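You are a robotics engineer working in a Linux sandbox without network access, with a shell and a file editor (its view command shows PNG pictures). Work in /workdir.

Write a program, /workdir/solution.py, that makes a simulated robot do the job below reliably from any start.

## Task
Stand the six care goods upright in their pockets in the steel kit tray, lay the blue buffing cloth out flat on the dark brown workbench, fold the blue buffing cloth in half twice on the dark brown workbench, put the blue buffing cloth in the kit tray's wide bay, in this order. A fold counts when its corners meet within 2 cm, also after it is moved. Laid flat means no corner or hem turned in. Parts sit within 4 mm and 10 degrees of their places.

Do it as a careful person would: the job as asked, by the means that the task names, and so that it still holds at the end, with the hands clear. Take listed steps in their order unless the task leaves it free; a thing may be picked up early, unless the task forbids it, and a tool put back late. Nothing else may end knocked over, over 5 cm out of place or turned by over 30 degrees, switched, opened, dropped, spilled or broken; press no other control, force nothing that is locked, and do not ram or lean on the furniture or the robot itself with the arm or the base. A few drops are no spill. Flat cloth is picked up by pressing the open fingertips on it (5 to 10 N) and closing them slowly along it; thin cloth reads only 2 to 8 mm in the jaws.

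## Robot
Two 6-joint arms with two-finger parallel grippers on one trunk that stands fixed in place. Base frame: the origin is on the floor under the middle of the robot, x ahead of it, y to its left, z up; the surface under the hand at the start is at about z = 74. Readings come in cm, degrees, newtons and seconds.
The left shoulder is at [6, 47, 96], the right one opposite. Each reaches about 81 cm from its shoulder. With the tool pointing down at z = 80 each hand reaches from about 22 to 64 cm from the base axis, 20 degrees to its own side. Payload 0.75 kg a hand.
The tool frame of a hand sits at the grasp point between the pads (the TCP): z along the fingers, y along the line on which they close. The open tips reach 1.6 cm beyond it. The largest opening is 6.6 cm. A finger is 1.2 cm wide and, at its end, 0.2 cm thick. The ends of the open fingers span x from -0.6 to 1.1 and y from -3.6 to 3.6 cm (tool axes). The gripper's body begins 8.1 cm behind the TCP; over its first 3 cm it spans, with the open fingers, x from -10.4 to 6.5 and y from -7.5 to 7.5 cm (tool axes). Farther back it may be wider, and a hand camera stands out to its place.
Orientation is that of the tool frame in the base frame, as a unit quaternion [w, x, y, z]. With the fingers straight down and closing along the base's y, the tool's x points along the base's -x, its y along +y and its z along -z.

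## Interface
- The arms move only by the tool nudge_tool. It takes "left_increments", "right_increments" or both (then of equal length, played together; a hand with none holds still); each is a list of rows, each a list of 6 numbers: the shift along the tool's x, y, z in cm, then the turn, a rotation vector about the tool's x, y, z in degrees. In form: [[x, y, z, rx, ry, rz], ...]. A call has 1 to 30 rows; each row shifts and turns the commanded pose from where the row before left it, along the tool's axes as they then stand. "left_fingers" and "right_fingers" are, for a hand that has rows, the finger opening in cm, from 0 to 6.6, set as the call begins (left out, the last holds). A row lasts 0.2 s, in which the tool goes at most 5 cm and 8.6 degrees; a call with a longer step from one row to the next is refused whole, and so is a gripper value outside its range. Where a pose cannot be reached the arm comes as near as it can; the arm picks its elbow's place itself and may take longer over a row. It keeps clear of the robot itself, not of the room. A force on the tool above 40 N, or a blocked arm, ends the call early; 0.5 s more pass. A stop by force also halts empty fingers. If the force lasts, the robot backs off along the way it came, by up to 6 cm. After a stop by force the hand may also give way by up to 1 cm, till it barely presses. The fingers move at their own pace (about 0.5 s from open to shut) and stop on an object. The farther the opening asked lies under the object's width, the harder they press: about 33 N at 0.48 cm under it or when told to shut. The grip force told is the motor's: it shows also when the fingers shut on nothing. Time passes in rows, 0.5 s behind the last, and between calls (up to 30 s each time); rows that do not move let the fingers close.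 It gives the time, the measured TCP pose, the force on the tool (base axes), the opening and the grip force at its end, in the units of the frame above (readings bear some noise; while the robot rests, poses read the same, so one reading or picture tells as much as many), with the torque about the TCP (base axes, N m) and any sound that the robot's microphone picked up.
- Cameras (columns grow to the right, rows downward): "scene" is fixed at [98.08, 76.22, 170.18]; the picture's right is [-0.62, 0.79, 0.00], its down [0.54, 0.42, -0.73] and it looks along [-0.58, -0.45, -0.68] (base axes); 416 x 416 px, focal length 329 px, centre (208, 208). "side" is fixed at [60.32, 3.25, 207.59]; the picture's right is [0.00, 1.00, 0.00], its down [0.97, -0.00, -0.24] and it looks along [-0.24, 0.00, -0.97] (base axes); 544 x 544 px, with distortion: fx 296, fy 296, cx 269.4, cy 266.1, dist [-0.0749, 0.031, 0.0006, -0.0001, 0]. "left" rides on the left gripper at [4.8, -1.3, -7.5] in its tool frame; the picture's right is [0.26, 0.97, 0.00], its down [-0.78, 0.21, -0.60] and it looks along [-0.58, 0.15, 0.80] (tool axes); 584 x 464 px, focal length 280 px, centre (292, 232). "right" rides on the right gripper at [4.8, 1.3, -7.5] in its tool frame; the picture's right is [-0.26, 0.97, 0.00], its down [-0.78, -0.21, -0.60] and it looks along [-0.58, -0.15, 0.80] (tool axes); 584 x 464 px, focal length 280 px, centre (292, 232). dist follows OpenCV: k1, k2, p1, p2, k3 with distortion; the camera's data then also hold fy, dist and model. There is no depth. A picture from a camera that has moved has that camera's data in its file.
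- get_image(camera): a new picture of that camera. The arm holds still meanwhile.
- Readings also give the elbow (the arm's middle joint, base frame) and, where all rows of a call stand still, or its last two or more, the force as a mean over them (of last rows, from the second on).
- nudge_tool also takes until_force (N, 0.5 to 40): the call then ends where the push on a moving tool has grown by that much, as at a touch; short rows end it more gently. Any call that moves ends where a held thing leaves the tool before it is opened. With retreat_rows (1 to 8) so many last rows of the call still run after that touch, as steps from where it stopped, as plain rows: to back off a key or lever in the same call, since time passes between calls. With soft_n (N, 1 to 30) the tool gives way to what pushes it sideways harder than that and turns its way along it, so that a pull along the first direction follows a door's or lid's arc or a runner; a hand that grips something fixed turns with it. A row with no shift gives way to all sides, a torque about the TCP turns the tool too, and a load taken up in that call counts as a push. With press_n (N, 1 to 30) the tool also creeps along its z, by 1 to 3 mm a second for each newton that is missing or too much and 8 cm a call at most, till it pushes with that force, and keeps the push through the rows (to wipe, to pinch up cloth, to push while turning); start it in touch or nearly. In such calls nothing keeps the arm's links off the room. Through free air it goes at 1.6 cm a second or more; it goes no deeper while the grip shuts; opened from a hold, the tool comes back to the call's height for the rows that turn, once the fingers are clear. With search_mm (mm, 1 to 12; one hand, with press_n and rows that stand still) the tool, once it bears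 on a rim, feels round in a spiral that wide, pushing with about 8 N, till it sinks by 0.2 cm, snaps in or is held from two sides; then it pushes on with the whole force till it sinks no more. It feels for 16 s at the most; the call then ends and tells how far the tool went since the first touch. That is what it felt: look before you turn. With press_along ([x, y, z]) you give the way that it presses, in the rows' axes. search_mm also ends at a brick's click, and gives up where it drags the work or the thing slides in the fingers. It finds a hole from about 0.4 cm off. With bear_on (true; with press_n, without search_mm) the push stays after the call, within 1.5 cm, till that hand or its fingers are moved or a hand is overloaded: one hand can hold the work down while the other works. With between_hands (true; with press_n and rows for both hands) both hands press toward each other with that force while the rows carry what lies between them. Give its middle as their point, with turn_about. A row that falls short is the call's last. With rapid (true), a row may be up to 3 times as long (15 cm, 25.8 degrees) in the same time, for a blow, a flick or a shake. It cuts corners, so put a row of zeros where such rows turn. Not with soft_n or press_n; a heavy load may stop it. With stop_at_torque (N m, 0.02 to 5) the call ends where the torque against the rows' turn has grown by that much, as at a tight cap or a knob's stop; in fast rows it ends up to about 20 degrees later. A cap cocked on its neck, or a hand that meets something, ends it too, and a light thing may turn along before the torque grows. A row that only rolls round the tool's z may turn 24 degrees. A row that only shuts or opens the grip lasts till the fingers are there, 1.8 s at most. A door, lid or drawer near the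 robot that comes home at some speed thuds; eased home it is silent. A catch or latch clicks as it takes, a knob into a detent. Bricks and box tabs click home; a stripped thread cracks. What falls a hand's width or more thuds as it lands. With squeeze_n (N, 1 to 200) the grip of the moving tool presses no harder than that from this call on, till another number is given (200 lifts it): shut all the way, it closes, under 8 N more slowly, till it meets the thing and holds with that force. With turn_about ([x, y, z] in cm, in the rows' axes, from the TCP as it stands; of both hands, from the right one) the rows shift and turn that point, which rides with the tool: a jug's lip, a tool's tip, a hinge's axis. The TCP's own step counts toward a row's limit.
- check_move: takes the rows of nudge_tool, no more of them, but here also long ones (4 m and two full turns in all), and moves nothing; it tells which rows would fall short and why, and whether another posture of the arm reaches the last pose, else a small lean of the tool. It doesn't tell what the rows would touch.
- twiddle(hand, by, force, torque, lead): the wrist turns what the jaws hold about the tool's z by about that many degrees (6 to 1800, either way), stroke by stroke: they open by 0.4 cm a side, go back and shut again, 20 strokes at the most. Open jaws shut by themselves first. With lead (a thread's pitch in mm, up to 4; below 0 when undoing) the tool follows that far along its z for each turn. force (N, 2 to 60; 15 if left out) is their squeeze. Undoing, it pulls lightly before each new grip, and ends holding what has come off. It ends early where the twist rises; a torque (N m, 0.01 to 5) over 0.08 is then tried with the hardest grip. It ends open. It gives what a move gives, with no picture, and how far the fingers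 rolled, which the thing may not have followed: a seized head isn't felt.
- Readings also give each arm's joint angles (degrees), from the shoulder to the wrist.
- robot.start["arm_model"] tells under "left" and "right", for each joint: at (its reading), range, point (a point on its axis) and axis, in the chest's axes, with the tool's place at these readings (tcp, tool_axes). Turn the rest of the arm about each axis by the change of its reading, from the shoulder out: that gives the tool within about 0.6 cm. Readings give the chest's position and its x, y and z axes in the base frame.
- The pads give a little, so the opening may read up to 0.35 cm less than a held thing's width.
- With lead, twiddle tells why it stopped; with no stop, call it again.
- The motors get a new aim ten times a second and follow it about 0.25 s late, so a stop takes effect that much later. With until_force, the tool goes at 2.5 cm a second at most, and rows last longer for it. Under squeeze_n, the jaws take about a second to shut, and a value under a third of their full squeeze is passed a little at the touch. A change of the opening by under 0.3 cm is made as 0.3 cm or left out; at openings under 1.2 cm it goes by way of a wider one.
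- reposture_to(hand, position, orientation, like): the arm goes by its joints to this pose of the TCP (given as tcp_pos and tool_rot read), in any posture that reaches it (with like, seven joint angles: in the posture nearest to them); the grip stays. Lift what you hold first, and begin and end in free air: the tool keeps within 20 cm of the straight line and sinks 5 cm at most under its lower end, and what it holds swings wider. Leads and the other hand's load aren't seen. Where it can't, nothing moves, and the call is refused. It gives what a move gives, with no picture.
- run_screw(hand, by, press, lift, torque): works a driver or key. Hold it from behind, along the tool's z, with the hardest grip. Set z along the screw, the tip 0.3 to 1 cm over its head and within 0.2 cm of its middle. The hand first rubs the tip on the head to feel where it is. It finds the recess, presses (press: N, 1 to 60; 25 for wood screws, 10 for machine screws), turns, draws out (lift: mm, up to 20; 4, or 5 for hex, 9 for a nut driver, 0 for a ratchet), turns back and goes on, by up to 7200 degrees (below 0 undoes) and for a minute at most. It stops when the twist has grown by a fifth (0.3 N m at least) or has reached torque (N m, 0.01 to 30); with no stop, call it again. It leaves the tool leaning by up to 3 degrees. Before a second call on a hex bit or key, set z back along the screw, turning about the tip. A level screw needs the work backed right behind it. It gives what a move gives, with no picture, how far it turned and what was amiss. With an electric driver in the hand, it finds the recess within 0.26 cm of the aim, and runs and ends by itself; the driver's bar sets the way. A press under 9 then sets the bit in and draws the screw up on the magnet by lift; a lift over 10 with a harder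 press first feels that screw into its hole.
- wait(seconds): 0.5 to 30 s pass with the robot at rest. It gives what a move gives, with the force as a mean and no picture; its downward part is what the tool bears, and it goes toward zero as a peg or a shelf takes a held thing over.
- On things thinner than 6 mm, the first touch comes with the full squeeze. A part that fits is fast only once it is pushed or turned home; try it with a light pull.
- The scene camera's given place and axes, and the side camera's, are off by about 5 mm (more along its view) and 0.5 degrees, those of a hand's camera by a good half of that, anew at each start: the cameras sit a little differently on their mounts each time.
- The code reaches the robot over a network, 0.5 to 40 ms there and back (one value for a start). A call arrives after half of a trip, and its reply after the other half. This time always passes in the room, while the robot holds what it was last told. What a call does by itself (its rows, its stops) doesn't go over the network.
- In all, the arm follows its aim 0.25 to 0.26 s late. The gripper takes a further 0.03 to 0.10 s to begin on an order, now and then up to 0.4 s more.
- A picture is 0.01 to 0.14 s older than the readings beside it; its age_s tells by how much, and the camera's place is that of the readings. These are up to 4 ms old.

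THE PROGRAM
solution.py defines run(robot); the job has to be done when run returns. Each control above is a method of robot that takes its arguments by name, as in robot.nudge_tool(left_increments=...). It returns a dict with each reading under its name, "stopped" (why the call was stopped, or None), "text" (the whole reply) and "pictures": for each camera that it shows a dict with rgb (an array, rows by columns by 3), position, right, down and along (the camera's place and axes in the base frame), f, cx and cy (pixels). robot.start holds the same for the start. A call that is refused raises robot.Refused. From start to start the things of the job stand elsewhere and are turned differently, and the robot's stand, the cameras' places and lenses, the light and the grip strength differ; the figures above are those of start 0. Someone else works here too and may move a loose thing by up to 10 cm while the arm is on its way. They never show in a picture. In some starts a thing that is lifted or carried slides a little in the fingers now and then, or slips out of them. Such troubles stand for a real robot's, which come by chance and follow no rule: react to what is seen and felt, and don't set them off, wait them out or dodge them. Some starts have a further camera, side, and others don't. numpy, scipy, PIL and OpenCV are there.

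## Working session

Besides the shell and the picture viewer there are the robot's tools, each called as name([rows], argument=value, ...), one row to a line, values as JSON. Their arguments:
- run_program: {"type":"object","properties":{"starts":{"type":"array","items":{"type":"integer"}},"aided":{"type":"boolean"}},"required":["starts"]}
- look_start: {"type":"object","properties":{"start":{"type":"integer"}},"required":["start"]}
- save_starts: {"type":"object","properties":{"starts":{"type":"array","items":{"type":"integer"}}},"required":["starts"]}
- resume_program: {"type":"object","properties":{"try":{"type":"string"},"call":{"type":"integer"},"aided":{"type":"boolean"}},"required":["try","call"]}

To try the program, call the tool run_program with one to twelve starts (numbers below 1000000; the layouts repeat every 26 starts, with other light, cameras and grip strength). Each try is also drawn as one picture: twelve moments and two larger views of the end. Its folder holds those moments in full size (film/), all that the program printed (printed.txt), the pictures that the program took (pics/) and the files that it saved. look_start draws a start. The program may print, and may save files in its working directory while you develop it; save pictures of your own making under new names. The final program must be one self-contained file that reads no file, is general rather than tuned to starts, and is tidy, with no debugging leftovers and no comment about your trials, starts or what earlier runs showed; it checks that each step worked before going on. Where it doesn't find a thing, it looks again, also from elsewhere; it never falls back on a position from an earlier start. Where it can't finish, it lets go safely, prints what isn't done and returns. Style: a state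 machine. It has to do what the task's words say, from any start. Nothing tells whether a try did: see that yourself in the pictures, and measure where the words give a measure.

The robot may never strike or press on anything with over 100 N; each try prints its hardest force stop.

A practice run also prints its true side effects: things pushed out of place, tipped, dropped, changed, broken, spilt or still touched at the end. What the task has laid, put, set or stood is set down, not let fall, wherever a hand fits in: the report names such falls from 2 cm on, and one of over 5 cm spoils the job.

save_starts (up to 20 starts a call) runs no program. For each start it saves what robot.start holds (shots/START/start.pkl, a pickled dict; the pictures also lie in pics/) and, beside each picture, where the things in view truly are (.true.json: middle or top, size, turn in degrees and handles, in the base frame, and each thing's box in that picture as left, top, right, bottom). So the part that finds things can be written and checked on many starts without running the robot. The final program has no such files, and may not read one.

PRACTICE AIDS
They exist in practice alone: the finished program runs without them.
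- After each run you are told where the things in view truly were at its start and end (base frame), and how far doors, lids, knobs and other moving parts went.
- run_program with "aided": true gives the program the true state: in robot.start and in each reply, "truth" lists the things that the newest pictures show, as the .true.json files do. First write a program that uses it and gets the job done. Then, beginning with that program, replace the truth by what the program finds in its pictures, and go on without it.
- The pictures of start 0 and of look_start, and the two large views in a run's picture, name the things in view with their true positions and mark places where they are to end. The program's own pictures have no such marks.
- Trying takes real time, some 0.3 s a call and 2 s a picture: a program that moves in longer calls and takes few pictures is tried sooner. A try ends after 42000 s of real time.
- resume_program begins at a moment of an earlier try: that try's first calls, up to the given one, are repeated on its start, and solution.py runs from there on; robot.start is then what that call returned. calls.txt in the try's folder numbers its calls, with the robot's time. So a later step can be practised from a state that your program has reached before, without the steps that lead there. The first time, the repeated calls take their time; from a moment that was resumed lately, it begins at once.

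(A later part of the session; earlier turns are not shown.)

```bash
cd /workdir && cat src/b_cam.py src/c_arm.py
```

```text
# ---------------------------------------------------------------- pictures

# Ranges of log(red / green), log(blue / green) and log brightness, each relative to the bench.
COLOURS = {"bench": ((-0.09, 0.09), (-0.09, 0.08), (-0.7, 0.55)),
           "red": ((0.55, 9), (-0.4, 0.3), (-9, 9)),
           "yellow": ((0.0, 0.45), (-9, -0.6), (-9, 9)),
           "green": ((-9, -0.27), (-0.8, -0.12), (-9, 9)),
           "pink": ((0.18, 0.55), (0.06, 0.4), (-9, 9)),
           "orange": ((0.31, 0.62), (-0.7, -0.22), (-9, 9)),
           "wood": ((0.08, 0.34), (-0.62, -0.22), (-9, 9)),
           "cream": ((-0.11, 0.1), (-0.32, -0.07), (0.3, 9)),
           "white": ((-0.18, 0.1), (-0.07, 0.16), (0.15, 9)),
           "blue": ((-9, -0.15), (0.14, 9), (-9, 9))}


class View:
    """A picture with its camera's pose (x right, y down, z along) and lens."""

    def __init__(self, picture):
        self.rgb = np.ascontiguousarray(picture["rgb"][:, :, :3], np.uint8)
        axes = np.column_stack([picture["right"], picture["down"], picture["along"]])
        self.pose = Pose(picture["position"], Rotation.from_matrix(axes).as_matrix())
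        self.focal = vec(picture["f"], picture.get("fy", picture["f"]))
        self.centre = vec(picture["cx"], picture["cy"]) - 0.5
        self.dist = np.array(picture["dist"], float) if "dist" in picture else None
        self.size = vec(self.rgb.shape[1], self.rgb.shape[0])
        self.hidden = np.zeros(self.rgb.shape[:2], np.uint8)
        self.smooth = cv2.GaussianBlur(self.rgb.astype(np.float32), (0, 0), 0.7) + 8
        self.shade = np.log(self.smooth.mean(2))
        red, green, blue = cv2.split(np.log(self.smooth))
        self.tint = np.dstack([red - green, blue - green, self.shade])
        clipped = 0.3 * np.clip((self.smooth - 245) / 12, 0, 1) * (self.smooth.min(2, keepdims=True) < 220)
        self.tint_bounds = [self.tint - np.dstack([clipped[..., 1], clipped[..., 1], 0 * self.shade]),
                            self.tint + np.dstack([clipped[..., 0], clipped[..., 2], 0 * self.shade])]
        self.bench_tint = vec(0.06, -0.02, 4.15)
        self.likenesses = {}
        self.blockers = []

    def likeness(self, colour):
        """How much each pixel looks like a colour, from 0 to 1."""
        if colour not in self.likenesses:
            low, high = (np.array(COLOURS[colour]).T + self.bench_tint).astype(np.float32)
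            least, most = self.tint_bounds
            inside = np.minimum(most - low, high - least) / np.float32((0.08, 0.08, 0.3))
            self.likenesses[colour] = np.clip(inside.min(2) + 0.5, 0, 1)
        return self.likenesses[colour]

    def measure_bench(self):
        """The bench's tint in this picture, or None if little of it shows."""
        pixels = self.project(Chart((30, -25), (58, 25), 1.0).points(BENCH))
        tints = sample(self.tint, pixels)[self.shows(pixels)]
        tints = tints[(np.abs(tints - vec(0.06, -0.02, 4.15)) < (0.17, 0.17, 0.7)).all(1)]
        return np.median(tints, axis=0) if len(tints) > 200 else None

    def pixels(self, local):
        """Pixels of points given in the camera's frame."""
        flat = local[..., :2] / np.maximum(local[..., 2:], 0.2)
        if self.dist is not None:
            k1, k2, p1, p2, k3 = self.dist
            flat = np.clip(flat, -1.5, 1.5)
            x, y = flat[..., 0], flat[..., 1]
            r2 = x * x + y * y
            gain = 1 + r2 * (k1 + r2 * (k2 + r2 * k3))
            flat = np.stack([x * gain + 2 * p1 * x * y + p2 * (r2 + 2 * x * x),
                             y * gain + 2 * p2 * x * y + p1 * (r2 + 2 * y * y)], -1)
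        return np.clip(flat * self.focal + self.centre, -2e4, 2e4)

    def project(self, points):
        return self.pixels(self.pose.local(points))

    def rays(self, pixels):
        flat = (np.asarray(pixels, float).reshape(-1, 2) - self.centre) / self.focal
        if self.dist is not None:
            flat = cv2.undistortPoints(flat[:, None], np.eye(3), self.dist)[:, 0]
        return np.column_stack([flat, np.ones(len(flat))]) @ self.pose.R.T

    def on_level(self, pixels, z):
        """Where the pixels' rays meet the level plane at height z."""
        rays = self.rays(pixels)
        return self.pose.p + rays * ((z - self.pose.p[2]) / np.minimum(rays[:, 2], -1e-3))[:, None]

    def frames(self, pixels, margin=2):
        return ((pixels >= margin) & (pixels <= self.size - 1 - margin)).all(-1)

    def shows(self, pixels, margin=2):
        """Which pixels lie in the picture and behind nothing that is known to be in the way."""
        index = np.clip(np.round(pixels), 0, self.size - 1).astype(int)
        return self.frames(pixels, margin) & (self.hidden[index[..., 1], index[..., 0]] == 0)

    def outline(self, points, grow=0):
        """Mask of the convex hull of the points."""
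        mask = np.zeros(self.rgb.shape[:2], np.uint8)
        local = self.pose.local(points)
        if (local[:, 2] > 0.2).any():
            hull = cv2.convexHull(np.round(self.pixels(local)).astype(np.int32))
            cv2.fillConvexPoly(mask, hull, 1)
            if grow:
                cv2.polylines(mask, [hull], True, 1, 2 * grow)
        return mask

    def hide(self, points, grow=3):
        """Note a convex body that stands in the way."""
        self.hidden = self.hidden | self.outline(points, grow)
        self.blockers = self.blockers + [spatial.ConvexHull(points).equations]

    def covered(self, points):
        """Which points lie behind one of the bodies that are known to be in the way."""
        covered = np.zeros(len(points), bool)
        for faces in self.blockers:
            outside = faces[:, :3] @ self.pose.p + faces[:, 3]
            rate = (points - self.pose.p) @ faces[:, :3].T + 1e-9
            enters = np.where(rate < 0, -outside / rate, 0).max(1)
            covered |= enters < np.where(rate > 0, -outside / rate, 1).min(1).clip(None, 1)
        return covered

    def normals(self, points, tangents, outward):
        """Pixels of edge points, and the edges' unit normals in the picture on the side of `outward`."""
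        pixels = self.project(points)
        along = self.project(points + 0.05 * tangents) - pixels
        normals = np.column_stack([-along[:, 1], along[:, 0]])
        side = ((self.project(points + 0.05 * outward) - pixels) * normals).sum(1)
        return pixels, normals * (np.sign(side) / (np.linalg.norm(normals, axis=1) + 1e-9))[:, None]


class Chart:
    """A level raster in some frame: columns along its x, rows along its y."""

    def __init__(self, low, high, cell, frame=None):
        self.low, self.cell = np.array(low, float), cell
        self.frame = frame or Pose(np.zeros(3), np.eye(3))
        self.xy = np.stack(np.meshgrid(np.arange(low[0], high[0], cell), np.arange(low[1], high[1], cell)), -1)
        self.shape = self.xy.shape[:2]

    def points(self, z):
        return self.frame.apply(np.dstack([self.xy, np.full(self.shape, z)]))

    def cells(self, points):
        return (np.asarray(points, float)[..., :2] - self.low) / self.cell

    def places(self, cells):
        return self.low + np.asarray(cells, float) * self.cell

    def polygon(self, points):
        mask = np.zeros(self.shape, np.uint8)
        return cv2.fillPoly(mask, [np.round(self.cells(points) * 16).astype(np.int32)], 1, shift=4)


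def sample(image, pixels):
    """Values of an image at an array of pixels, interpolated."""
    pixels = np.asarray(pixels, np.float32)
    grid = pixels.reshape(-1, pixels.shape[-2], 2)
    values = cv2.remap(image, grid, None, cv2.INTER_LINEAR, borderMode=cv2.BORDER_CONSTANT)
    return values.reshape(pixels.shape[:-1] + image.shape[2:])


def profiles(image, pixels, normals, reach):
    """Values across edges at half-pixel steps, averaged a little along them."""
    steps = np.arange(-reach, reach + 0.01, 0.5)
    across = pixels[:, None] + steps[None, :, None] * normals[:, None]
    along = normals[:, None, ::-1] * vec(1, -1)
    return steps, sum(sample(image, across + k * along) for k in (-1, 0, 1)) / 3


def peaks(steps, strength, least, ample, weights=None):
    """For each row, the offset of its clearest peak near the middle, and whether it has one."""
    inner = strength[:, 1:-1]
    is_peak = (inner >= strength[:, :-2]) & (inner > strength[:, 2:]) & (inner > least)
    score = np.where(is_peak, np.minimum(inner, ample) * np.exp(-0.5 * (steps[1:-1] / steps[-1]) ** 2), 0)
    around = np.clip(score.argmax(1)[:, None] + 1 + np.arange(-3, 4), 0, len(steps) - 1)
    share = np.take_along_axis(np.maximum(strength if weights is None else weights, 0), around, 1) ** 2
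    return (share * steps[around]).sum(1) / (share.sum(1) + 1e-12), score.max(1) > 0


def robust_fit(misses, start, sureness, rounds=4):
    """Minimise misses(x), scaled to unit noise, under a prior of zero mean and information `sureness`.

    Returns x, the misses at x and the information that they carry."""
    x = np.array(start, float)
    for _ in range(rounds):
        miss = misses(x)
        slope = np.column_stack([(misses(x + step) - miss) / 0.01 for step in 0.01 * np.eye(len(x))])
        weighted = slope.T / (1 + miss ** 2)
        information = weighted @ slope
        x -= np.linalg.solve(information + sureness, weighted @ miss + sureness @ x)
    return x, misses(x), information


def spread(*deviations):
    """Information matrix of independent errors."""
    return np.diag(1.0 / np.array(deviations, float) ** 2)


# ---------------------------------------------------------------- arms

class Trouble(Exception):
    """A step did not go as planned; the job looks again and decides anew."""


class Slip(Trouble):
    """A call ended early: what was held left the hand, or the hand met something."""


def box_points(xs, ys, zs):
    return np.array([(x, y, z) for x in xs for y in ys for z in zs], float)


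def finger_points(side, opening):
    """Corners of one finger in the tool frame."""
    sections = ((TIP, -0.25, 0.95, 0.0, 0.2), (-3.1, -1.85, 1.9, 0.3, 2.2), (-5.9, -2.8, 2.7, 0.3, 2.4))
    return np.vstack([box_points((x0, x1), (side * (opening / 2 + y0), side * (opening / 2 + y1)), (z,))
                      for z, x0, x1, y0, y1 in sections])


GRIPPER = np.vstack([finger_points(-1, OPEN), finger_points(1, OPEN),
                     box_points((-10.4, 6.5), (-7.5, 7.5), (-8.1, -11.1))])


def finger_edges(opening):
    """Points on the fingertips' outline as the hand's camera sees it: points, tangents, outward directions."""
    rows = []
    for side in (-1, 1):
        y = opening / 2 + 0.013
        for start, along, length, outward in (
                (vec(0.855, side * y, TIP), vec(-1, 0, 0), 1.015, vec(0, -side, 0)),
                (vec(-0.16, side * y, TIP), vec(-0.341, side * 0.089, -1), 4.5, vec(0, -side, 0)),
                (vec(0.855, side * (y + 0.153), TIP), vec(0.202, side * 0.427, -1), 3.5, vec(1, 0, 0))):
            rows += [(start + along * length * share, unit(along), outward) for share in np.linspace(0.15, 0.85, 14)]
    return [np.array(column) for column in zip(*rows)]


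class Arm:
    """One arm: where it is read, where it truly is, and what to command to bring it somewhere.

    `errors` are the calibrated faults of the chain from the base to the camera: six joint offsets,
    the last link's shift and turn, and the base's shift and tilt."""

    ERROR_SPREAD = vec(1.2, 0.8, 0.5, 3, 3, 3, 0.3, 0.3, 0.4, 0.35, 0.35, 0.35, 0.9, 0.9, 0.4, 0.7, 0.7)
    JOINT_MARGIN = vec(5, 0.7, 5, 5, 5, 5)
    JOINT_PLAY = vec(0.08, 0.08, 0.08, 0.2, 0.25, 0.3)

    def __init__(self, side, start):
        self.side = side
        self.sign = 1 if side == "left" else -1
        chest = Pose(start["chest position"], Rotation.from_matrix(np.array(start["chest axes"]).T).as_matrix())
        self.model = Kinematics(start["arm_model"][side], chest)
        self.shoulder = self.model.shoulder
        self.note(start)
        self.given_mount = self.read.inverse() @ View(start["pictures"][side]).pose
        self.mount = self.given_mount
        self.errors = np.zeros(len(self.ERROR_SPREAD))
        self.command, self.aim, self.goal = self.read, self.q.copy(), self.q.copy()
        self.drift = np.zeros(6)
        self.give = np.column_stack([(0, 0.16, 0.19, 0.5, 0.5, 0), (0.24, 0.55, 0.45, 0.17, 0.15, 0.23)])
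        self.give_doubt = [np.diag(vec(sag, 0.15) ** 2) for sag in (0.01, 0.04, 0.04, 0.3, 0.3, 0.01)]

    def note(self, reply):
        self.read = Pose(reply[self.side + "_tcp_pos"], from_quaternion(reply[self.side + "_tool_rot"]))
        joints = np.array(reply[self.side + "_joint angles"])[self.model.used]
        finer = self.model.inverse(self.read, joints)
        self.q = finer if finer is not None and np.abs(finer - joints).max() < 0.5 else joints
        self.force = np.array(reply[self.side + "_wrist_force"], float)
        self.opening = reply[self.side + "_opening"]
        self.grip = reply[self.side + "_gripper_force"]

    # true poses

    def base_fault(self, errors):
        tilt = turn([errors[15], errors[16], 0.0])
        return Pose(errors[12:15] + self.shoulder - tilt @ self.shoulder, tilt)

    def camera_at(self, q, errors=None):
        """The camera's true pose at joint readings q, and its twist for a unit of each error."""
        errors = self.errors if errors is None else errors
        tool, points, axes = self.model.chain(q + errors[:6])
        camera = tool @ self.given_mount.moved(errors[6:12])
        spin = lambda axes, about: np.vstack([np.radians(np.cross(axes, camera.p - about)).T, axes.T])
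        slide = lambda axes: np.vstack([axes.T, np.zeros((3, 3))])
        slope = np.hstack([spin(axes, points), slide(tool.R.T), spin(tool.R.T, camera.p),
                           slide(np.eye(3)), spin(np.eye(3)[:2], self.shoulder)])
        return self.base_fault(errors) @ camera, slope

    def last_link(self):
        return self.given_mount.moved(self.errors[6:12]) @ self.mount.inverse()

    def tool_at(self, q):
        return self.base_fault(self.errors) @ self.model.forward(q + self.errors[:6]) @ self.last_link()

    @property
    def tool(self):
        return self.tool_at(self.q)

    def joints_for(self, pose, seed=None):
        """Joint readings at which the tool truly stands at `pose`, or None if that is out of easy reach."""
        plain = self.base_fault(self.errors).inverse() @ pose @ self.last_link().inverse()
        q = self.model.solve(plain, (self.goal if seed is None else seed) + self.errors[:6])
        if q is None:
            return None
        q = q - self.errors[:6]
        low, high = self.model.limits.T + np.outer((1, -1), self.JOINT_MARGIN)
        easy = (q > low).all() and (q < high).all() and q[2] > 18 and q[4] > 8 and abs(q[3]) < 110
        return q if easy else None

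    def viewpoints(self, point, distances, clear=85.0):
        """Joints at which the camera looks at a point from behind the fingers, the nearest and steepest first."""
        outward = heading(point - self.shoulder)
        for distance, yaw, lean in itertools.product(distances, (0, -50, 50, -100, 100), (0, 12, 24, -15)):
            R = pointing_down(outward + yaw, lean)
            tool = Pose(point - R @ self.mount.apply(distance * unit((0, -0.28, 1))), R)
            q = self.joints_for(tool, np.zeros(6))
            if q is not None and tool.apply(GRIPPER)[:, 2].min() > clear and tool.p[0] > 22:
                yield q

    # sag and friction

    def loads(self, q):
        """Rough gravity torque on each joint."""
        tool, points, axes = self.model.chain(q)
        masses = ((0.8, (points[1] + points[2]) / 2, 1), (0.6, (points[2] + points[4]) / 2, 2),
                  (0.9, points[4] + (tool.p - points[4]) * 0.42 - tool.R[:, 0], 5))
        torque = np.zeros(6)
        for mass, centre, last in masses:
            lever = np.cross(centre - points[:last + 1], UP)
            torque[:last + 1] -= 0.0981 * mass * (lever * axes[:last + 1]).sum(1)
        return torque

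    def aim_for(self, q, drift):
        """Joint command that brings the joints to q, when they last moved the way of `drift` (-1 to 1)."""
        return q - self.give[:, 0] * self.loads(q) + self.give[:, 1] * drift

    def learn_give(self, moved):
        """Refine sag and friction from where the joints came to rest in free air."""
        loads = self.loads(self.q)
        for i in np.flatnonzero(moved & (np.abs(self.drift) > 0.95)):
            feature = vec(loads[i], -self.drift[i])
            doubt = self.give_doubt[i]
            gain = doubt @ feature / (feature @ doubt @ feature + 0.25 ** 2)
            self.give[i] += gain * np.clip(self.q[i] - self.aim[i] - self.give[i] @ feature, -0.8, 0.8)
            self.give_doubt[i] = doubt - np.outer(gain, feature @ doubt)

    def row_to(self, aim):
        """The row that takes the command to the joint aim."""
        pose = self.model.forward(aim)
        step = self.command.inverse() @ pose
        self.command, self.aim = pose, aim
        return [float(v) for v in (*step.p, *turn_of(step.R))]

    def rows_along(self, joints):
        rows = []
        for q in joints:
            self.drift = np.clip(self.drift + (q - self.goal) / 0.15, -1, 1)
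            self.goal = q
            rows.append(self.row_to(self.aim_for(q, self.drift)))
        return rows

    def line(self, poses, step, count=None, seed=None):
        """Joints along straight lines from the present goal through the poses, or None."""
        q = self.goal if seed is None else seed
        here, joints = self.tool_at(q), []
        for pose in poses:
            pieces = count or self.pieces(here, pose, step)
            for share in np.arange(1, pieces + 1) / pieces:
                q, before = self.joints_for(here.toward(pose, share), q), q
                if q is None or np.abs(q - before).max() > 40:
                    return None
                joints.append(q)
            here = pose
        return joints

    @staticmethod
    def pieces(here, there, step):
        twist = here.twist_to(there)
        return max(1, int(np.ceil(max(norm(twist[:3]) / step, norm(twist[3:]) / min(7.0, 3.5 * step)))))

    def sweep(self, q, seed=None):
        """Joints along a straight line in joint space, in steps that a row allows."""
        start = self.goal if seed is None else seed
        probes = [self.model.forward(start + (q - start) * share) for share in np.linspace(0, 1, 7)]
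        count = 6 * max(norm(a.twist_to(b)[:3]) / 3.8 for a, b in zip(probes, probes[1:]))
        count = int(np.ceil(max(count, 6 * max(norm(a.twist_to(b)[3:]) / 7 for a, b in zip(probes, probes[1:])), 1)))
        return [start + (q - start) * share for share in np.arange(1, count + 1) / count]


class Body:
    """The robot: moves of one or both arms, grips and pictures."""

    def __init__(self, robot):
        self.robot = robot
        self.left, self.right = Arm("left", robot.start), Arm("right", robot.start)
        self.arms = (self.left, self.right)
        self.fixed_cameras = [name for name in ("side", "scene") if name in robot.start["pictures"]]
        self.bench_tints = {}

    def other(self, arm):
        return self.right if arm is self.left else self.left

    def note(self, reply):
        for arm in self.arms:
            arm.note(reply)

    def synchronise(self, arm, lift=0.0):
        """Make the command a known pose again, close to where the arm stands."""
        for rise in (lift, lift + 1.5, lift + 4.0):
            q = arm.model.inverse(arm.read.shifted(rise * UP), arm.q)
            if q is None:
                continue
            aim = arm.aim_for(q, np.zeros(6))
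            pose = arm.model.forward(aim)
            like = np.insert(aim, 2, 0.0).tolist()
            try:
                self.note(self.robot.reposture_to(hand=arm.side, position=pose.p.tolist(),
                                                  orientation=to_quaternion(pose.R), like=like))
            except self.robot.Refused:
                continue
            arm.command, arm.aim, arm.goal, arm.drift = pose, aim, q, np.zeros(6)
            return
        arm.goal, arm.drift = arm.q.copy(), np.zeros(6)
        arm.aim = arm.aim_for(arm.q, arm.drift)
        arm.command = arm.model.forward(arm.aim)

    def send(self, rows, fingers=None, **options):
        """Play rows, given for each arm, together; raises Slip if a call ends early."""
        length = max(len(own) for own in rows.values())
        for first in range(0, length, 30):
            call = dict(options)
            for arm, own in rows.items():
                call[arm.side + "_increments"] = (own + [[0.0] * 6] * (length - len(own)))[first:first + 30]
                if fingers is not None:
                    call[arm.side + "_fingers"] = float(fingers)
            try:
                reply = self.robot.nudge_tool(**call)
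                self.note(reply)
                stopped = reply["stopped"] or next((key for key in reply if "out of reach" in key), None)
            except self.robot.Refused as refusal:
                stopped = str(refusal)
            if stopped:
                for arm in rows:
                    self.synchronise(arm, 0.5)
                raise Slip(stopped)

    def follow(self, joints, fingers=None, free=True):
        """Take each arm along its list of joint readings."""
        before = {arm: arm.q for arm in joints}
        self.send({arm: arm.rows_along(path) for arm, path in joints.items()}, fingers)
        if free:
            for arm in joints:
                arm.learn_give(np.abs(arm.q - before[arm]) > 1.5)

    def move(self, arm, poses, step=3.0, fingers=None, free=True):
        """Take the tool along straight lines through the poses."""
        joints = arm.line(poses, step)
        if joints is None:
            raise Trouble("the %s hand cannot go there" % arm.side)
        self.follow({arm: joints}, fingers, free)

    def move_both(self, poses, step=3.0, fingers=None, free=True):
        """Take several tools along straight lines through their poses, in step with each other."""
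        joints = {arm: [arm.goal] for arm in poses}
        for stage in zip(*poses.values()):
            count = max(arm.pieces(arm.tool_at(joints[arm][-1]), pose, step) for arm, pose in zip(poses, stage))
            for arm, pose in zip(poses, stage):
                part = arm.line([pose], step, count, joints[arm][-1])
                if part is None:
                    raise Trouble("the %s hand cannot go there" % arm.side)
                joints[arm] += part
        self.follow({arm: path[1:] for arm, path in joints.items()}, fingers, free)

    def travel(self, arm, q, clear=87.0, fingers=None):
        """Swing the arm by its joints to q, raising it on the way so that the gripper stays above `clear`."""
        lowest = lambda joints: arm.tool_at(joints).apply(GRIPPER)[:, 2].min()
        clear = min(clear, lowest(arm.goal) - 0.3, lowest(q) - 0.3)
        for raised in (0, 6, 12, 18, 26, 36):
            middle = (arm.goal + q) / 2 - vec(0, raised, 0, 0, 0, 0)
            path = arm.sweep(middle) + arm.sweep(q, middle) if raised else arm.sweep(q)
            if min(lowest(joints) for joints in path) >= clear:
                break
        self.follow({arm: path}, fingers)

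    def park(self, arm):
        """Take the hand up and out to its own side."""
        pose = Pose(vec(24, 66 * arm.sign, 106), pointing_down(45 * arm.sign))
        if norm(arm.tool.p - pose.p) > 5:
            self.rise(arm)
            self.travel(arm, arm.joints_for(pose, np.zeros(6)))

    def rise(self, arm, clear=85.0):
        """Lift the hand straight up until the whole gripper is above `clear`."""
        tool = arm.tool_at(arm.goal)
        lacking = clear - tool.apply(GRIPPER)[:, 2].min()
        if lacking > 0.5:
            joints = arm.line([tool.shifted(lacking * UP)], 2.5) or arm.sweep(arm.goal - vec(0, lacking * 1.2, 0, 0, 0, 0))
            self.follow({arm: joints}, free=False)

    def settle(self, arms, tolerance, tries=4):
        """Work against friction until each tool is within `tolerance` of its goal."""
        for _ in range(tries):
            rows = {}
            for arm in arms:
                miss = arm.goal - arm.q
                if norm(arm.tool.apply([0, 0, 3]) - arm.tool_at(arm.goal).apply([0, 0, 3])) > tolerance:
                    turned = (np.abs(miss) > 0.12) & (miss * arm.drift < 0)
                    wanted = np.where(turned, np.sign(miss), arm.drift)
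                    aim = arm.aim + np.clip(miss, -3, 3) * 0.9 + 0.6 * arm.give[:, 1] * (wanted - arm.drift)
                    arm.drift = wanted
                    rows[arm] = [arm.row_to(aim)]
            if not rows:
                return
            self.send(rows)

    def fingers(self, arms, opening, **options):
        """Open or shut the fingers, with the joints eased first so that the jolt does not move them on."""
        for arm in arms:
            arm.drift = np.zeros(6)
        self.send({arm: [arm.row_to(arm.aim_for(arm.goal, arm.drift))] for arm in arms})
        self.send({arm: [[0.0] * 6] for arm in arms}, opening, **options)

    def wait(self, seconds):
        self.note(self.robot.wait(seconds=seconds))

    def picture(self, camera):
        view = View(self.robot.get_image(camera=camera)["pictures"][camera])
        tints = self.bench_tints.setdefault(camera, [])
        if len(tints) < 12:
            tints += [tint for tint in [view.measure_bench()] if tint is not None]
        if tints:
            view.bench_tint = np.median(tints, axis=0)
        return view

    def look(self, arm):
        """A picture from a hand's camera at its calibrated pose, with the fingers masked."""
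        view = self.picture(arm.side)
        view.q = arm.q.copy()
        view.pose = arm.camera_at(arm.q)[0]
        tool = arm.tool
        for side in (-1, 1):
            view.hide(tool.apply(finger_points(side, arm.opening)), 18 if arm.mount is arm.given_mount else 6)
        return view


def fit_mount(arm, views):
    """The camera's true place on the gripper, from the open fingers' outline in several pictures."""
    view = copy.copy(views[0])
    brightest = np.percentile([v.shade for v in views], 80, axis=0).astype(np.float32)
    points, tangents, outward = finger_edges(OPEN)
    fault = np.zeros(6)
    for reach in (24, 14, 8, 4, 3):
        view.pose = arm.given_mount.moved(fault)
        pixels, normals = view.normals(points, tangents, outward)
        steps, values = profiles(brightest, pixels, normals, reach + 1)
        offsets, found = peaks(steps[1:-1], values[:, 2:] - values[:, :-2], 0.05, 0.4, np.diff(np.exp(values))[:, 1:])
        edges = pixels + offsets[:, None] * normals

        def misses(x):
            seen = view.pixels(arm.given_mount.moved(x).local(points))
            return ((seen - edges) * normals).sum(1)[found] / (reach / 4)

        fault = robust_fit(misses, fault, spread(0.3, 0.3, 0.4, 0.3, 0.3, 0.3))[0]
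    return arm.given_mount.moved(fault)
```

```bash
cd /workdir && cat src/f_plan.py src/g_hold.py
```

```text
# ---------------------------------------------------------------- what stands where, and how to move it

BIN_TOP, HEAP_TOP = 86.0, 80.0
PLATE_FRONT, PLATE_TOP = 18.3, 84.0


@functools.lru_cache(maxsize=None)
def gripper_cloud(opening):
    """Points all over the gripper and the wrist, in the tool frame."""
    parts = [box_points(np.linspace(-10.4, 6.5, 12), np.linspace(-7.5, 7.5, 11), (-8.1,)),
             box_points((-10.4, 6.5), np.linspace(-7.5, 7.5, 11), (-9.6, -11.1)),
             round_points(*[(4.5, z) for z in (-14, -17, -20, -23)])[::3]]
    for side in (-1, 1):
        sections = finger_points(side, opening).reshape(3, 4, 3)
        for a, b in zip(sections, sections[1:]):
            corners = np.linspace(a, b, 8)
            parts += [corners.reshape(-1, 3), ((corners[:, :2] + corners[:, 2:]) / 2).reshape(-1, 3)]
    return np.vstack(parts)


def distance_chart(mask):
    """For each cell of the bench's chart, the distance in cm to the nearest cell of the mask."""
    return np.minimum(cv2.distanceTransform((~mask).astype(np.uint8), cv2.DIST_L2, 3) * BENCH_CHART.cell, 99)


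def on_chart(chart, points):
    """Values of a chart of the bench under the points."""
    index = np.clip(np.round(BENCH_CHART.cells(points)), 0, np.array(BENCH_CHART.shape[::-1]) - 1).astype(int)
    return chart[index[..., 1], index[..., 0]]


class World:
    """What is known to stand on the bench."""

    def __init__(self, tray):
        self.tray, self.tray_doubt = tray, np.zeros((3, 3))
        self.things = []
        self.bare = np.zeros(BENCH_CHART.shape, bool)
        self.to_bin = self.to_cloth = distance_chart(self.bare)

    def chart(self, views):
        """Note where the bench is bare, and where the bin and the cloth are."""
        self.bare = np.any([bench_grain(view)[1] > 0 for view in views], axis=0)
        points = BENCH_CHART.points(BENCH)

        def covered_by(colour):
            seen = np.any([(sample(view.likeness(colour), view.project(points)) > 0.5) & view.shows(view.project(points))
                           for view in views], axis=0)
            return cv2.morphologyEx((seen & ~self.bare).astype(np.uint8), cv2.MORPH_OPEN, np.ones((7, 7), np.uint8)) > 0

        self.to_bin = distance_chart(covered_by("orange")) - 2.5
        self.to_cloth = distance_chart(covered_by("blue") & (ndimage.binary_fill_holes(
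            cv2.morphologyEx(self.bare.astype(np.uint8), cv2.MORPH_CLOSE, np.ones((25, 25), np.uint8)))))

    def tray_touched(self, by=1.0):
        self.tray_doubt = self.tray_doubt + np.diag((by * vec(0.3, 0.3, 1.0)) ** 2)

    def move_tray(self, tray):
        for thing in self.things:
            if thing.pocket is not None:
                thing.pose = tray @ self.tray.inverse() @ thing.pose
        self.tray = tray

    def track_tray(self, view):
        """Fit a hand's view to the tray, and move the tray by its likely share of the misfit.

        Returns the tray as it stands relative to that camera and how unsure its pockets' place is, or None."""
        view, read = copy.copy(view), view.pose
        for thing in self.things:
            if thing.pocket is not None:
                view.hide(thing.points, 4)
        goods = np.max([view.likeness(colour) for colour in ("red", "yellow", "green", "pink", "blue")], axis=0) > 0.7
        view.hidden = view.hidden | cv2.dilate(cv2.erode(goods.astype(np.uint8), np.ones((5, 5))), np.ones((15, 15)))
        lever = -np.column_stack([np.eye(6)[:, :2], np.append(np.radians(np.cross(UP, read.p - self.tray.p)), UP)])
        scatter = np.linalg.inv(spread(0.2, 0.2, 0.15, 0.4, 0.4, 0.4)) + lever @ self.tray_doubt @ lever.T
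        fits = []
        for shift in [np.zeros(3)] + [0.6 * direction(angle) for angle in range(0, 360, 60)]:
            view.pose = read
            share, information = fit_view(view, self.tray.shifted(shift), np.linalg.inv(scatter), (12, 8, 5, 3, 3))
            fits.append((share - 0.05 * norm(shift), shift, view.pose, information))
            if share > 0.85:
                break
        share, shift, pose, information = max(fits, key=lambda fit: fit[0])
        P('  tray share %.2f' % share, len(fits), len(visible_edges(view, self.tray)[0]), shift, read.twist_to(pose))
        if share < 0.68:
            return None
        seen = read @ pose.inverse() @ self.tray.shifted(shift)
        x, y, yaw = self.tray_doubt @ lever.T @ np.linalg.solve(scatter, read.twist_to(pose))
        noise = np.linalg.inv(information + 1e-3 * np.eye(6))
        self.tray_doubt = self.tray_doubt - self.tray_doubt @ lever.T @ np.linalg.solve(scatter + noise, lever @ self.tray_doubt)
        self.move_tray(self.tray.moved(vec(x + shift[0], y + shift[1], 0, 0, 0, yaw)))
        swing = np.hstack([np.eye(3), np.radians(np.cross(np.eye(3), seen.apply((STRIP, 0, FOAM)) - read.p)).T])[:2]
        return seen, np.sqrt(np.trace(swing @ np.linalg.inv(np.linalg.inv(scatter) + information) @ swing.T))

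    @staticmethod
    def on_bench(point):
        return 14 < point[0] < 88 and -60 < point[1] < 84

    def level_at(self, point):
        """The height of the surface under a point."""
        x, y, _ = self.tray.local(point)
        return BENCH if abs(x) > TRAY_HALF[0] or abs(y) > TRAY_HALF[1] else FOAM if x < STRIP_EDGE else FLOOR

    def pocket_pose(self, number, yaw=0.0):
        return Pose(np.append(POCKETS[number][1], FLOOR), about_z(yaw))

    def in_pocket(self, number, checked=False):
        return Thing(KINDS[POCKETS[number][0]], self.tray @ self.pocket_pose(number), number, checked)

    def gaps(self, points, without=None):
        """The least distance of the points from each thing that is in the way."""
        local = self.tray.local(points)
        walls = np.maximum(np.abs((np.abs(local[:, :2]) - TRAY_HALF + 0.2).max(1)) - 0.2, local[:, 2] - RIM)
        foam = solid_distances(local - vec(STRIP, 0, BENCH), vec(3.55, 12, FOAM - BENCH))
        gaps = [points[:, 2] - BENCH, walls, foam, np.maximum(points[:, 0] - PLATE_FRONT, points[:, 2] - PLATE_TOP),
                np.maximum(on_chart(self.to_bin, points), points[:, 2] - BIN_TOP),
                np.maximum(on_chart(self.to_cloth, points), points[:, 2] - HEAP_TOP) + 0.3]
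        return np.array([gap.min() for gap in gaps + [t.distances(points) for t in self.things if t is not without]])

    def carrying_path(self, start, end, cloud, without):
        """Poses from start to end, each as low as lets the cloud pass over everything."""
        twist = start.twist_to(end)
        shares = np.linspace(0, 1, int(max(norm(twist[:3]) / 1.5, norm(twist[3:]) / 8)) + 3)
        poses, rises = [start.toward(end, share) for share in shares], []
        for pose in poses:
            points = pose.apply(cloud)
            rises.append(next((rise for rise in range(14) if self.gaps(points + rise * UP, without).min() > 1.0), 14))
        rises = ndimage.maximum_filter1d(rises, 3)
        steps = np.abs(np.subtract.outer(range(len(poses)), range(len(poses))))
        return [pose.shifted(rise * UP) for pose, rise in zip(poses, (rises - 1.2 * steps).max(1))]


def entry_poses(kind, way, steepness):
    """Poses that take a thing into its pocket, relative to its seat: tilted, it dips the corner that lies
    toward heading `way` in, leans it against the walls there, and rights itself along them."""
    toward = np.sign(direction(way).round(3)) if kind.symmetry else direction(way)
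    corner = toward * kind.size / 2
    slope = steepness * toward * np.minimum((0.6 if kind.symmetry else 0.8) / kind.size, 0.27)
    dip = 0.6 * steepness
    poses = []
    for tilt, inward, depth in ((1, -0.25, -0.7), (1, -0.25, dip), (1, 0.22, dip), (0, 0.18, 1.0)):
        R = turn(tilt * np.degrees(np.arctan(norm(slope))) * np.cross(UP, unit(slope)))
        poses.append(Pose(corner - R @ corner + inward * toward + (FOAM - FLOOR - depth) * UP, R))
    return poses


class Transfer:
    """One way to move a thing: with which arm and grasp (the tool in the thing's frame), and where to.

    Fingers that close `askew` to the thing's faces turn it by that much."""

    def __init__(self, arm, thing, tool, width, askew):
        self.arm, self.thing, self.width, self.askew = arm, thing, width, askew
        self.approach = thing.pose.inverse() @ tool
        self.grasp = Pose(thing.pose.p, about_z(askew) @ thing.pose.R).inverse() @ tool
        self.wide, self.loose = min(OPEN, width + 2.6 + abs(askew) / 15), min(OPEN, width + 0.8)
        self.target = self.pocket = self.joints = None
        self.cost = 0.0

    def standoff(self, tool):
        """The tool lifted until its fingertips are above the thing."""
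        points = (tool @ self.grasp.inverse()).apply(self.thing.kind.points)
        return tool.shifted((points[:, 2].max() + 1.5 - tool.apply(finger_points(1, 0))[:, 2].min()) * UP)

    def way_in(self):
        """The tool high above the thing, just above it, and at the grasp."""
        tool = self.thing.pose @ self.approach
        standoff = self.standoff(tool)
        return standoff.shifted(max(85 - standoff.apply(GRIPPER)[:, 2].min(), 0) * UP), standoff, tool

    def viewpoint(self, blank):
        """Joints near the way in from which the hand's camera sees the whole thing."""
        arm, view = self.arm, copy.copy(blank)
        for q in itertools.chain([arm.joints_for(self.way_in()[0], self.joints)], arm.viewpoints(self.thing.middle, (23, 27, 32, 38))):
            if q is not None:
                view.pose = arm.camera_at(q)[0]
                if view.frames(view.project(self.thing.points), 25).all():
                    return q
        raise Trouble("the %s cannot be seen from nearby" % self.thing.kind.name)

    def station(self, world, tool, opening, headroom=8):
        """Joints and cost of having the hand at a pose, or None where it cannot come or does not fit."""
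        q = self.arm.joints_for(tool, np.zeros(6))
        if q is None or abs(q[5]) > 160 or self.arm.joints_for(tool.shifted(headroom * UP), q) is None:
            return None
        gaps = world.gaps(tool.apply(gripper_cloud(opening)), self.thing)
        if gaps.min() < 0.12:
            return None
        strain = 0.1 * max(30 - q[2], 0) + 0.1 * max(22 - q[4], 0) + 0.5 * max(q[1] - 65, 0)
        return q, 3 * (np.maximum(1.3 - gaps, 0) ** 2).sum() + strain

    def path(self, world, start, end, held):
        cloud = np.vstack([gripper_cloud(self.width), held.apply(self.thing.kind.points[::2])])
        return world.carrying_path(start, end, cloud, self.thing)

    def to(self, world, target, pocket=None):
        """This transfer ending at a target pose, or None."""
        station = self.station(world, target @ self.grasp, self.loose if pocket is not None else self.wide)
        if station is None:
            return None
        transfer = copy.copy(self)
        transfer.target, transfer.pocket = target, pocket
        transfer.cost += station[1] + norm(turn_of(target.R @ self.thing.pose.R.T)) / 150
        return transfer

    def entries(self, world, held):
        """The ways into the pocket that the hand has room for, the best first."""
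        kind, found = self.thing.kind, []
        for way, steepness in itertools.product(range(45, 405, 90 if kind.symmetry else 45), (1.0, 0.7, 0.4)):
            poses = entry_poses(kind, way, steepness)
            stations = [self.station(world, self.target @ pose @ held.inverse(), self.width, 0) for pose in poses]
            if all(stations):
                found.append((max(cost for _, cost in stations) + 12 * (1 - steepness), poses))
        return [poses for _, poses in sorted(found, key=lambda entry: entry[0])]

    def passable(self, world):
        start, end = (tool.shifted(3.2 * UP) for tool in (self.thing.pose @ self.approach, self.target @ self.grasp))
        joints = self.arm.line(self.path(world, start, end, self.grasp.inverse()), 3.0, seed=self.joints)
        return joints is not None and all(q[4] > 11 and abs(q[3]) < 100 for q in joints)


def grasps(world, arm, thing, leans, askews=(0,), stretch=0.0):
    """The transfers that can take a thing up as it stands or lies, the easiest first.

    At a `stretch` of 1 the fingertips take it high up and at its near end."""
    kind, axes = thing.kind, thing.pose.R
    if not kind.symmetry and abs(axes[2, 2]) > 0.7:
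        outward = heading(thing.middle - arm.shoulder)
        closings, askews = [(outward + yaw, kind.size[0]) for yaw in range(0, 360, 15)], (0,)
    else:
        level = [(np.cross(axes[:, 2], UP), kind.size[0])] if not kind.symmetry else \
            [(axes[:, i], kind.size[i]) for i in (0, 1) if abs(axes[2, i]) < 0.4]
        closings = [(heading(axis) + side, width) for axis, width in level for side in (-90, 90)]
    found = []
    for (yaw, width), lean, askew in itertools.product(closings, leans, askews):
        if askew and width > 3:
            continue
        pad = thing.pose.apply(kind.grip * UP) if thing.upright else thing.middle
        pad[2] = max(pad[2], thing.points[:, 2].min() + 1.6)
        R = pointing_down(yaw + askew, lean)
        length = np.abs(direction(yaw) @ axes) @ kind.size if kind.symmetry else 0.0
        nearer = max(length / 2 - 1.0 - 0.3 * width * abs(np.tan(np.radians(askew))), 0)
        pad += stretch * ((kind.high_grip - kind.grip) * UP * thing.upright - nearer * direction(yaw) - 0.35 * R[:, 2])
        tool = Pose(pad - R @ PAD, R)
        transfer = Transfer(arm, thing, tool, width, askew)
        station = transfer.station(world, tool, transfer.wide)
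        if station is not None:
            transfer.joints, transfer.lean = station[0], lean
            transfer.cost = station[1] + abs(lean) / 12 + abs(askew) / 5 + 3.0 * (width > 5.2) + abs(station[0][5]) / 200
            found.append(transfer)
    return sorted(found, key=lambda transfer: transfer.cost)


def cheapest(world, transfers):
    ranked = sorted((transfer for transfer in transfers if transfer), key=lambda transfer: transfer.cost)
    return next((transfer for transfer in ranked[:12] if transfer.passable(world)), None)


def plan_stowing(world, arm, thing):
    """A transfer that takes a standing thing straight to a free pocket of its kind, or None."""
    taken = [other.pocket for other in world.things if other is not thing]
    pockets = [n for n, pocket in enumerate(POCKETS) if pocket[0] == thing.kind.name and n not in taken]
    if not thing.upright:
        return None
    return cheapest(world, [grasp.to(world, world.tray @ world.pocket_pose(n, yaw), n)
                            for grasp in grasps(world, arm, thing, (0, 10, 20))[:8] for n in pockets
                            for yaw in range(0, 360, thing.kind.symmetry or 45)])


def free_spots(world, thing, home, limit):
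    """Places on the bench with room for a thing and within `limit` of `home`, the handiest first."""
    roomy = distance_chart(~ndimage.binary_closing(world.bare, iterations=4))
    spots = []
    for xy in box_points(np.arange(28, 78, 2.0), np.arange(-25, 72, 2.0), (0,))[:, :2]:
        reach, way = norm(xy - home), norm(xy - thing.middle[:2])
        if reach < limit:
            gap = world.gaps(np.append(xy, BENCH + 2)[None], thing)[1:].min()
            room = min(gap, on_chart(roomy, xy) + 2)
            if room > 6 or (way < 7 and gap > 4.5):
                spots.append((max(reach - 53, 0) + max(28 - reach, 0) + 0.5 * max(10 - room, 0) + way / 15, xy))
    return [xy for _, xy in sorted(spots, key=lambda spot: spot[0])]


def plan_standing(world, options, home, limit=np.inf):
    """A transfer with one of these grasps that stands their thing on the bench near `home`, or None."""
    thing = options[0].thing
    upended = np.eye(3) if thing.pose.R[2, 2] > -0.5 else turn((0, 90, 0))
    for xy in free_spots(world, thing, home, limit)[:120]:
        transfer = cheapest(world, [
            grasp.to(world, resting(thing.kind, about_z(yaw + heading(thing.pose.R[:, 0])) @ upended, xy).pose)
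            for grasp in options if norm(xy - grasp.arm.shoulder[:2]) < 76 for yaw in range(0, 360, 15)])
        if transfer:
            return transfer
    return None


def plan_staging(world, arms, thing, stretch):
    """A transfer that stands a thing where the left hand takes it more easily, or None."""
    home = arms[0].shoulder[:2]
    options = [grasp for arm in arms
               for grasp in grasps(world, arm, thing, (-45, -30, 0, 15, 25, 30, 35, 40, 44, 48, 51, 54, 57, 60),
                                   (0, -15, 15, -28, 28, -38, 38) if thing.upright else (0,), stretch)[:6 if thing.upright else 16]]
    limit = max(norm(thing.middle[:2] - home) - 1.5, 56) if thing.upright else np.inf
    return plan_standing(world, options, home, limit) if options else None


def plan_next(world, arms, things):
    """The next transfer: straight into a pocket if that can be done, else to a better place on the bench."""
    nearest = sorted(things, key=lambda thing: norm(thing.middle - arms[0].shoulder))
    lowest = sorted(nearest, key=lambda thing: thing.kind.size[2])
    plans = itertools.chain((plan_stowing(world, arms[0], thing) for thing in lowest),
                            (plan_staging(world, arms, thing, stretch) for stretch in (0, 0.5, 1) for thing in nearest))
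    return next((plan for plan in plans if plan), None)


# ---------------------------------------------------------------- holding and laying the cloth

FINGERTIP = vec(0.35, 0, TIP)
JOINT_SOFTNESS = vec(0.16, 0.16, 0.19, 0.5, 0.5, 0.5)
LEANS = np.arange(0.0, 72.0)
SPREAD = 4.0


def flat(point):
    return vec(point[0], point[1], 0.0)


def on_bench(point):
    return vec(point[0], point[1], BENCH)


def tips_at(point, R):
    return Pose(point - R @ FINGERTIP, R)


def lean_needed(arm, point, R, axis, reach):
    """The least turn of the tool about `axis` through its tips that brings the wrist within `reach`."""
    back = R @ (arm.model.wrist - FINGERTIP)
    along, angles = axis * (axis @ back), np.radians(LEANS)[:, None]
    wrists = point + along + (back - along) * np.cos(angles) + np.cross(axis, back) * np.sin(angles)
    wrists = arm.base_fault(arm.errors).local(wrists)
    bent = arm.model.posture(wrists)[:, 1] - arm.errors[1] < arm.model.limits[1, 1] - 2.5
    easy = bent & (np.linalg.norm(wrists - arm.shoulder, axis=1) < reach)
    return LEANS[easy.argmax() if easy.any() else -1]


def reaching(arm, point, R):
    """The tool with its tips at the point and axes R, leaning away from its shoulder as far as it has to."""
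    axis = np.cross(unit(flat(point - arm.shoulder)), UP)
    return tips_at(point, turn(lean_needed(arm, point, R, axis, 57.0) * axis) @ R)


def slant(arm, points, outward=None):
    """Roughly the sine of the lean with which a hand reaches points on the bench, or scoops edges that face `outward`."""
    reach = points[..., :2] - arm.shoulder[:2]
    if outward is None:
        return np.maximum(np.linalg.norm(reach, axis=-1) - 55, 0) / 21.6
    across, along = reach @ outward[:2], np.abs(reach @ np.cross(UP, outward)[:2])
    across = np.abs(np.clip(0, across + 1.0, across + 4.5))
    return np.maximum(along - np.sqrt(np.maximum(55.0 ** 2 - across ** 2, 0)), 0) / 21.6 + np.maximum(across - 52, 0) / 6


@functools.lru_cache(maxsize=None)
def gripper_tree():
    return spatial.cKDTree(gripper_cloud(SPREAD))


def arms_apart(joints):
    """The gap between the arms at the given joint angles."""
    if len(joints) < 2:
        return np.inf
    tools = [arm.tool_at(q) for arm, q in joints.items()]
    limbs = [np.linspace(tool.apply(arm.model.wrist), arm.model.chain(q + arm.errors[:6])[1][2], 7)
             for tool, (arm, q) in zip(tools, joints.items())]
    hands = gripper_tree().query(tools[0].local(tools[1].apply(gripper_cloud(SPREAD))))[0].min()
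    forearms = [gripper_tree().query(tool.local(limb))[0].min() - 5.5 for tool, limb in zip(tools, limbs[::-1])]
    return min(hands, *forearms, spatial.distance.cdist(*limbs).min() - 11)


class Hold:
    """How one hand takes the cloth at a point on the bench, its fingers closing along `outward`.

    Level fingers pinch up the top layer. With a `roll` the outer finger stands lower, on the bare bench,
    and scoops all the layers of an edge in. That finger `lands`, begins to `shut` and `ends` so far outward."""

    def __init__(self, arm, point, outward, askew, roll, facing, tilt=0.0):
        self.level = pointing_down(heading(outward) + facing)
        outward = about_z(askew) @ outward
        self.arm, self.point, self.outward, self.askew, self.scoops = arm, on_bench(point), outward, askew, roll > 0
        self.lands, self.shuts, self.ends = (1.0 + abs(askew) / 60, -1.0, -2.5) if roll else (SPREAD / 2, SPREAD / 2, 0.0)
        self.force = 4 if roll else 8
        self.upright = turn(roll * np.cross(UP, outward)) @ pointing_down(heading(outward) + facing)
        ahead = direction(heading(outward) + facing)
        axis = np.cross(ahead * np.sign(ahead @ (self.point - arm.shoulder)), UP)
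        middles = (self.lands - SPREAD / 2, self.shuts - SPREAD / 2 - 1.5 * self.scoops)
        self.lean = max(tilt, *(lean_needed(arm, self.point + at * outward, self.upright, axis, 58.0) for at in middles))
        self.R = turn(self.lean * axis) @ self.upright
        self.joints = arm.joints_for(self.tool(self.lands), np.zeros(6)) if self.lean < 46 else None

    @property
    def grip(self):
        return self.point + self.ends * self.outward

    def tool(self, at, opening=SPREAD):
        """The tool's pose with the outer fingertip on the bench, so far outward of the point."""
        outer = vec(0, np.sign(self.R[:, 1] @ self.outward) * opening / 2, 0)
        edge = vec(0.5 * np.sign(-self.R[2, 0]) * min(1.0, abs(self.R[2, 0]) / 0.15), 0, 0)
        tool = Pose(self.point + at * self.outward - self.R @ (FINGERTIP + outer + edge), self.R)
        return tool.shifted(0.2 * UP)

    def reached(self):
        """How far outward of the point the outer finger is."""
        return (self.arm.tool.p - self.tool(0, self.arm.opening).p) @ self.outward

    def pressing(self, at, opening=SPREAD):
        """Joints at which the fingertips bear down, a scoop under way also pushing on against its friction."""
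        q = self.arm.joints_for(self.tool(at, opening), self.joints)
        q = self.joints if q is None else q
        push = UP + (self.scoops and at < self.lands) * self.outward
        return q - 0.46 * self.force * JOINT_SOFTNESS * (push @ self.arm.model.jacobian(q)[1][:3])

    def way_in(self):
        """The tool on its own side of the cloth, and then above the point."""
        above = self.tool(self.lands).shifted(5 * UP)
        return above.shifted(6 * UP + 9 * unit(flat(self.arm.shoulder - self.point))), above

    def cost(self, world):
        """How awkward this hold is; infinite where the hand does not reach or fit."""
        if self.joints is None or abs(self.joints[5]) > 165:
            return np.inf
        tools = (self.tool(self.lands), self.tool(self.ends, 0), *self.way_in())
        if any(self.arm.joints_for(tool, self.joints) is None for tool in tools[1:]):
            return np.inf
        gap = min(world.gaps(tool.apply(gripper_cloud(SPREAD)))[1:].min() for tool in tools)
        floor = tools[0].apply(GRIPPER[-8:])[:, 2].min() - BENCH
        if min(gap, floor - 1) < 0.6:
            return np.inf
        return (self.lean / 20) ** 2 + (self.askew / 25) ** 2 + max(3 - gap, 0) + max(abs(self.joints[5]) - 90, 0) / 60


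class Carry:
    """One or two hands that carry the cloth together, to stations: their middle's x, y and z, their turn and their span."""

    def __init__(self, holds):
        self.holds, self.arms = holds, [hold.arm for hold in holds]
        self.middle = np.mean([hold.point for hold in holds], axis=0)
        self.span = norm(holds[0].point - holds[-1].point)
        self.station = None

    def tips(self, station):
        return [station[:3] + about_z(station[3]) @ unit(hold.point - self.middle) * station[4] / 2 for hold in self.holds]

    def poses(self, station):
        return [reaching(hold.arm, tip, about_z(station[3]) @ hold.level) for hold, tip in zip(self.holds, self.tips(station))]

    def stages(self, stations, step):
        """The tools' poses on the way through the stations."""
        fine = [stations[0] if self.station is None else self.station]
        for end in stations:
            change = np.abs(end - fine[-1])
            fine += list(np.linspace(fine[-1], end, int(max(norm(change[:3]), change[3] / 3, change[4] / 2) / step) + 2)[1:])
        return [self.poses(station) for station in fine[1:]]

    def passable(self, world, stations):
        joints = {hold.arm: hold.joints if self.station is None else hold.arm.goal for hold in self.holds}
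        for stage in self.stages(stations, 6.0):
            for arm, pose in zip(self.arms, stage):
                q = arm.joints_for(pose, joints[arm])
                if q is None or np.abs(q - joints[arm]).max() > 70 or q[4] < 11 or abs(q[5]) > 172:
                    P('   no joints', arm.side, pose.p, q)
                    return False
                if world.gaps(pose.apply(gripper_cloud(3.0))).min() < 0.3:
                    P('   no room', arm.side, pose.p, world.gaps(pose.apply(gripper_cloud(3.0)))[:6])
                    return False
                joints[arm] = q
            if arms_apart(joints) < 1.5:
                P('   not apart', pose.p)
                return False
        return True


class Hands:
    """What the hands do with the cloth."""

    def __init__(self, body):
        self.body = body

    def approach(self, holds):
        """Bring the open hands above their points, each from its own side."""
        body = self.body
        for arm in body.arms:
            if all(hold.arm is not arm for hold in holds):
                body.park(arm)
        for hold in sorted(holds, key=lambda hold: norm(hold.arm.tool.p - hold.point)):
            body.rise(hold.arm, 82)
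            body.travel(hold.arm, hold.arm.joints_for(hold.way_in()[0], hold.joints), 86, OPEN)
        body.move_both({hold.arm: hold.way_in()[1:] for hold in holds}, 2.5)

    def take(self, hold):
        """Set the fingers down, gather the cloth between them and lift it a little."""
        body, arm = self.body, hold.arm
        body.move(arm, [hold.tool(hold.lands).shifted(UP)], 2.0, SPREAD)
        body.settle([arm], 0.25)
        body.follow({arm: np.linspace(arm.goal, hold.pressing(hold.lands), 5)[1:]}, free=False)
        P('  pressed', arm.side, (arm.tool.p - hold.tool(hold.lands).p).round(1).tolist(), arm.force[2])
        aim = hold.lands
        for _ in range(3 * hold.scoops):
            lacking = min(hold.reached() - hold.shuts, aim + 4)
            if lacking > 0.4:
                way = np.linspace(aim, aim - lacking, int(lacking / 0.4) + 2)[1:]
                body.follow({arm: [hold.pressing(at) for at in way]}, free=False)
                aim -= lacking
        for shares in [(0.25, 0.5, 0.75, 1)] if hold.scoops else [(0.25,), (0.5,), (0.75, 1)]:
            joints = [hold.pressing(aim + share * (hold.ends - hold.shuts), SPREAD * (1 - share)) for share in shares]
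            body.follow({arm: joints}, SPREAD * (1 - shares[-1]), free=False)
        P('  shut', arm.side, round(hold.reached(), 1), arm.opening, arm.grip)
        body.move(arm, [hold.tool(hold.ends, 0).shifted(2 * UP)], 1.0, 0.0, free=False)
        P('  lifted', arm.side, arm.opening, arm.grip)

    def carry(self, carry, stations, step=2.5):
        self.body.move_both(dict(zip(carry.arms, zip(*carry.stages(stations, 4.0)))), step, free=False)
        carry.station = stations[-1]

    def let_go(self, carry, opening=3.0):
        """Open the fingers and draw them up and away."""
        body = self.body
        body.send({arm: [[0.0] * 6] for arm in carry.arms}, opening)
        paths = {}
        for hold, tip in zip(carry.holds, carry.tips(carry.station)):
            tool, away = hold.arm.tool_at(hold.arm.goal), unit(tip - carry.station[:3])
            paths[hold.arm] = [tool.shifted(3 * UP + away), tool.shifted(11 * UP + 2 * away + 5 * unit(flat(hold.arm.shoulder - tip)))]
        body.move_both(paths, 1.5, free=False)
```

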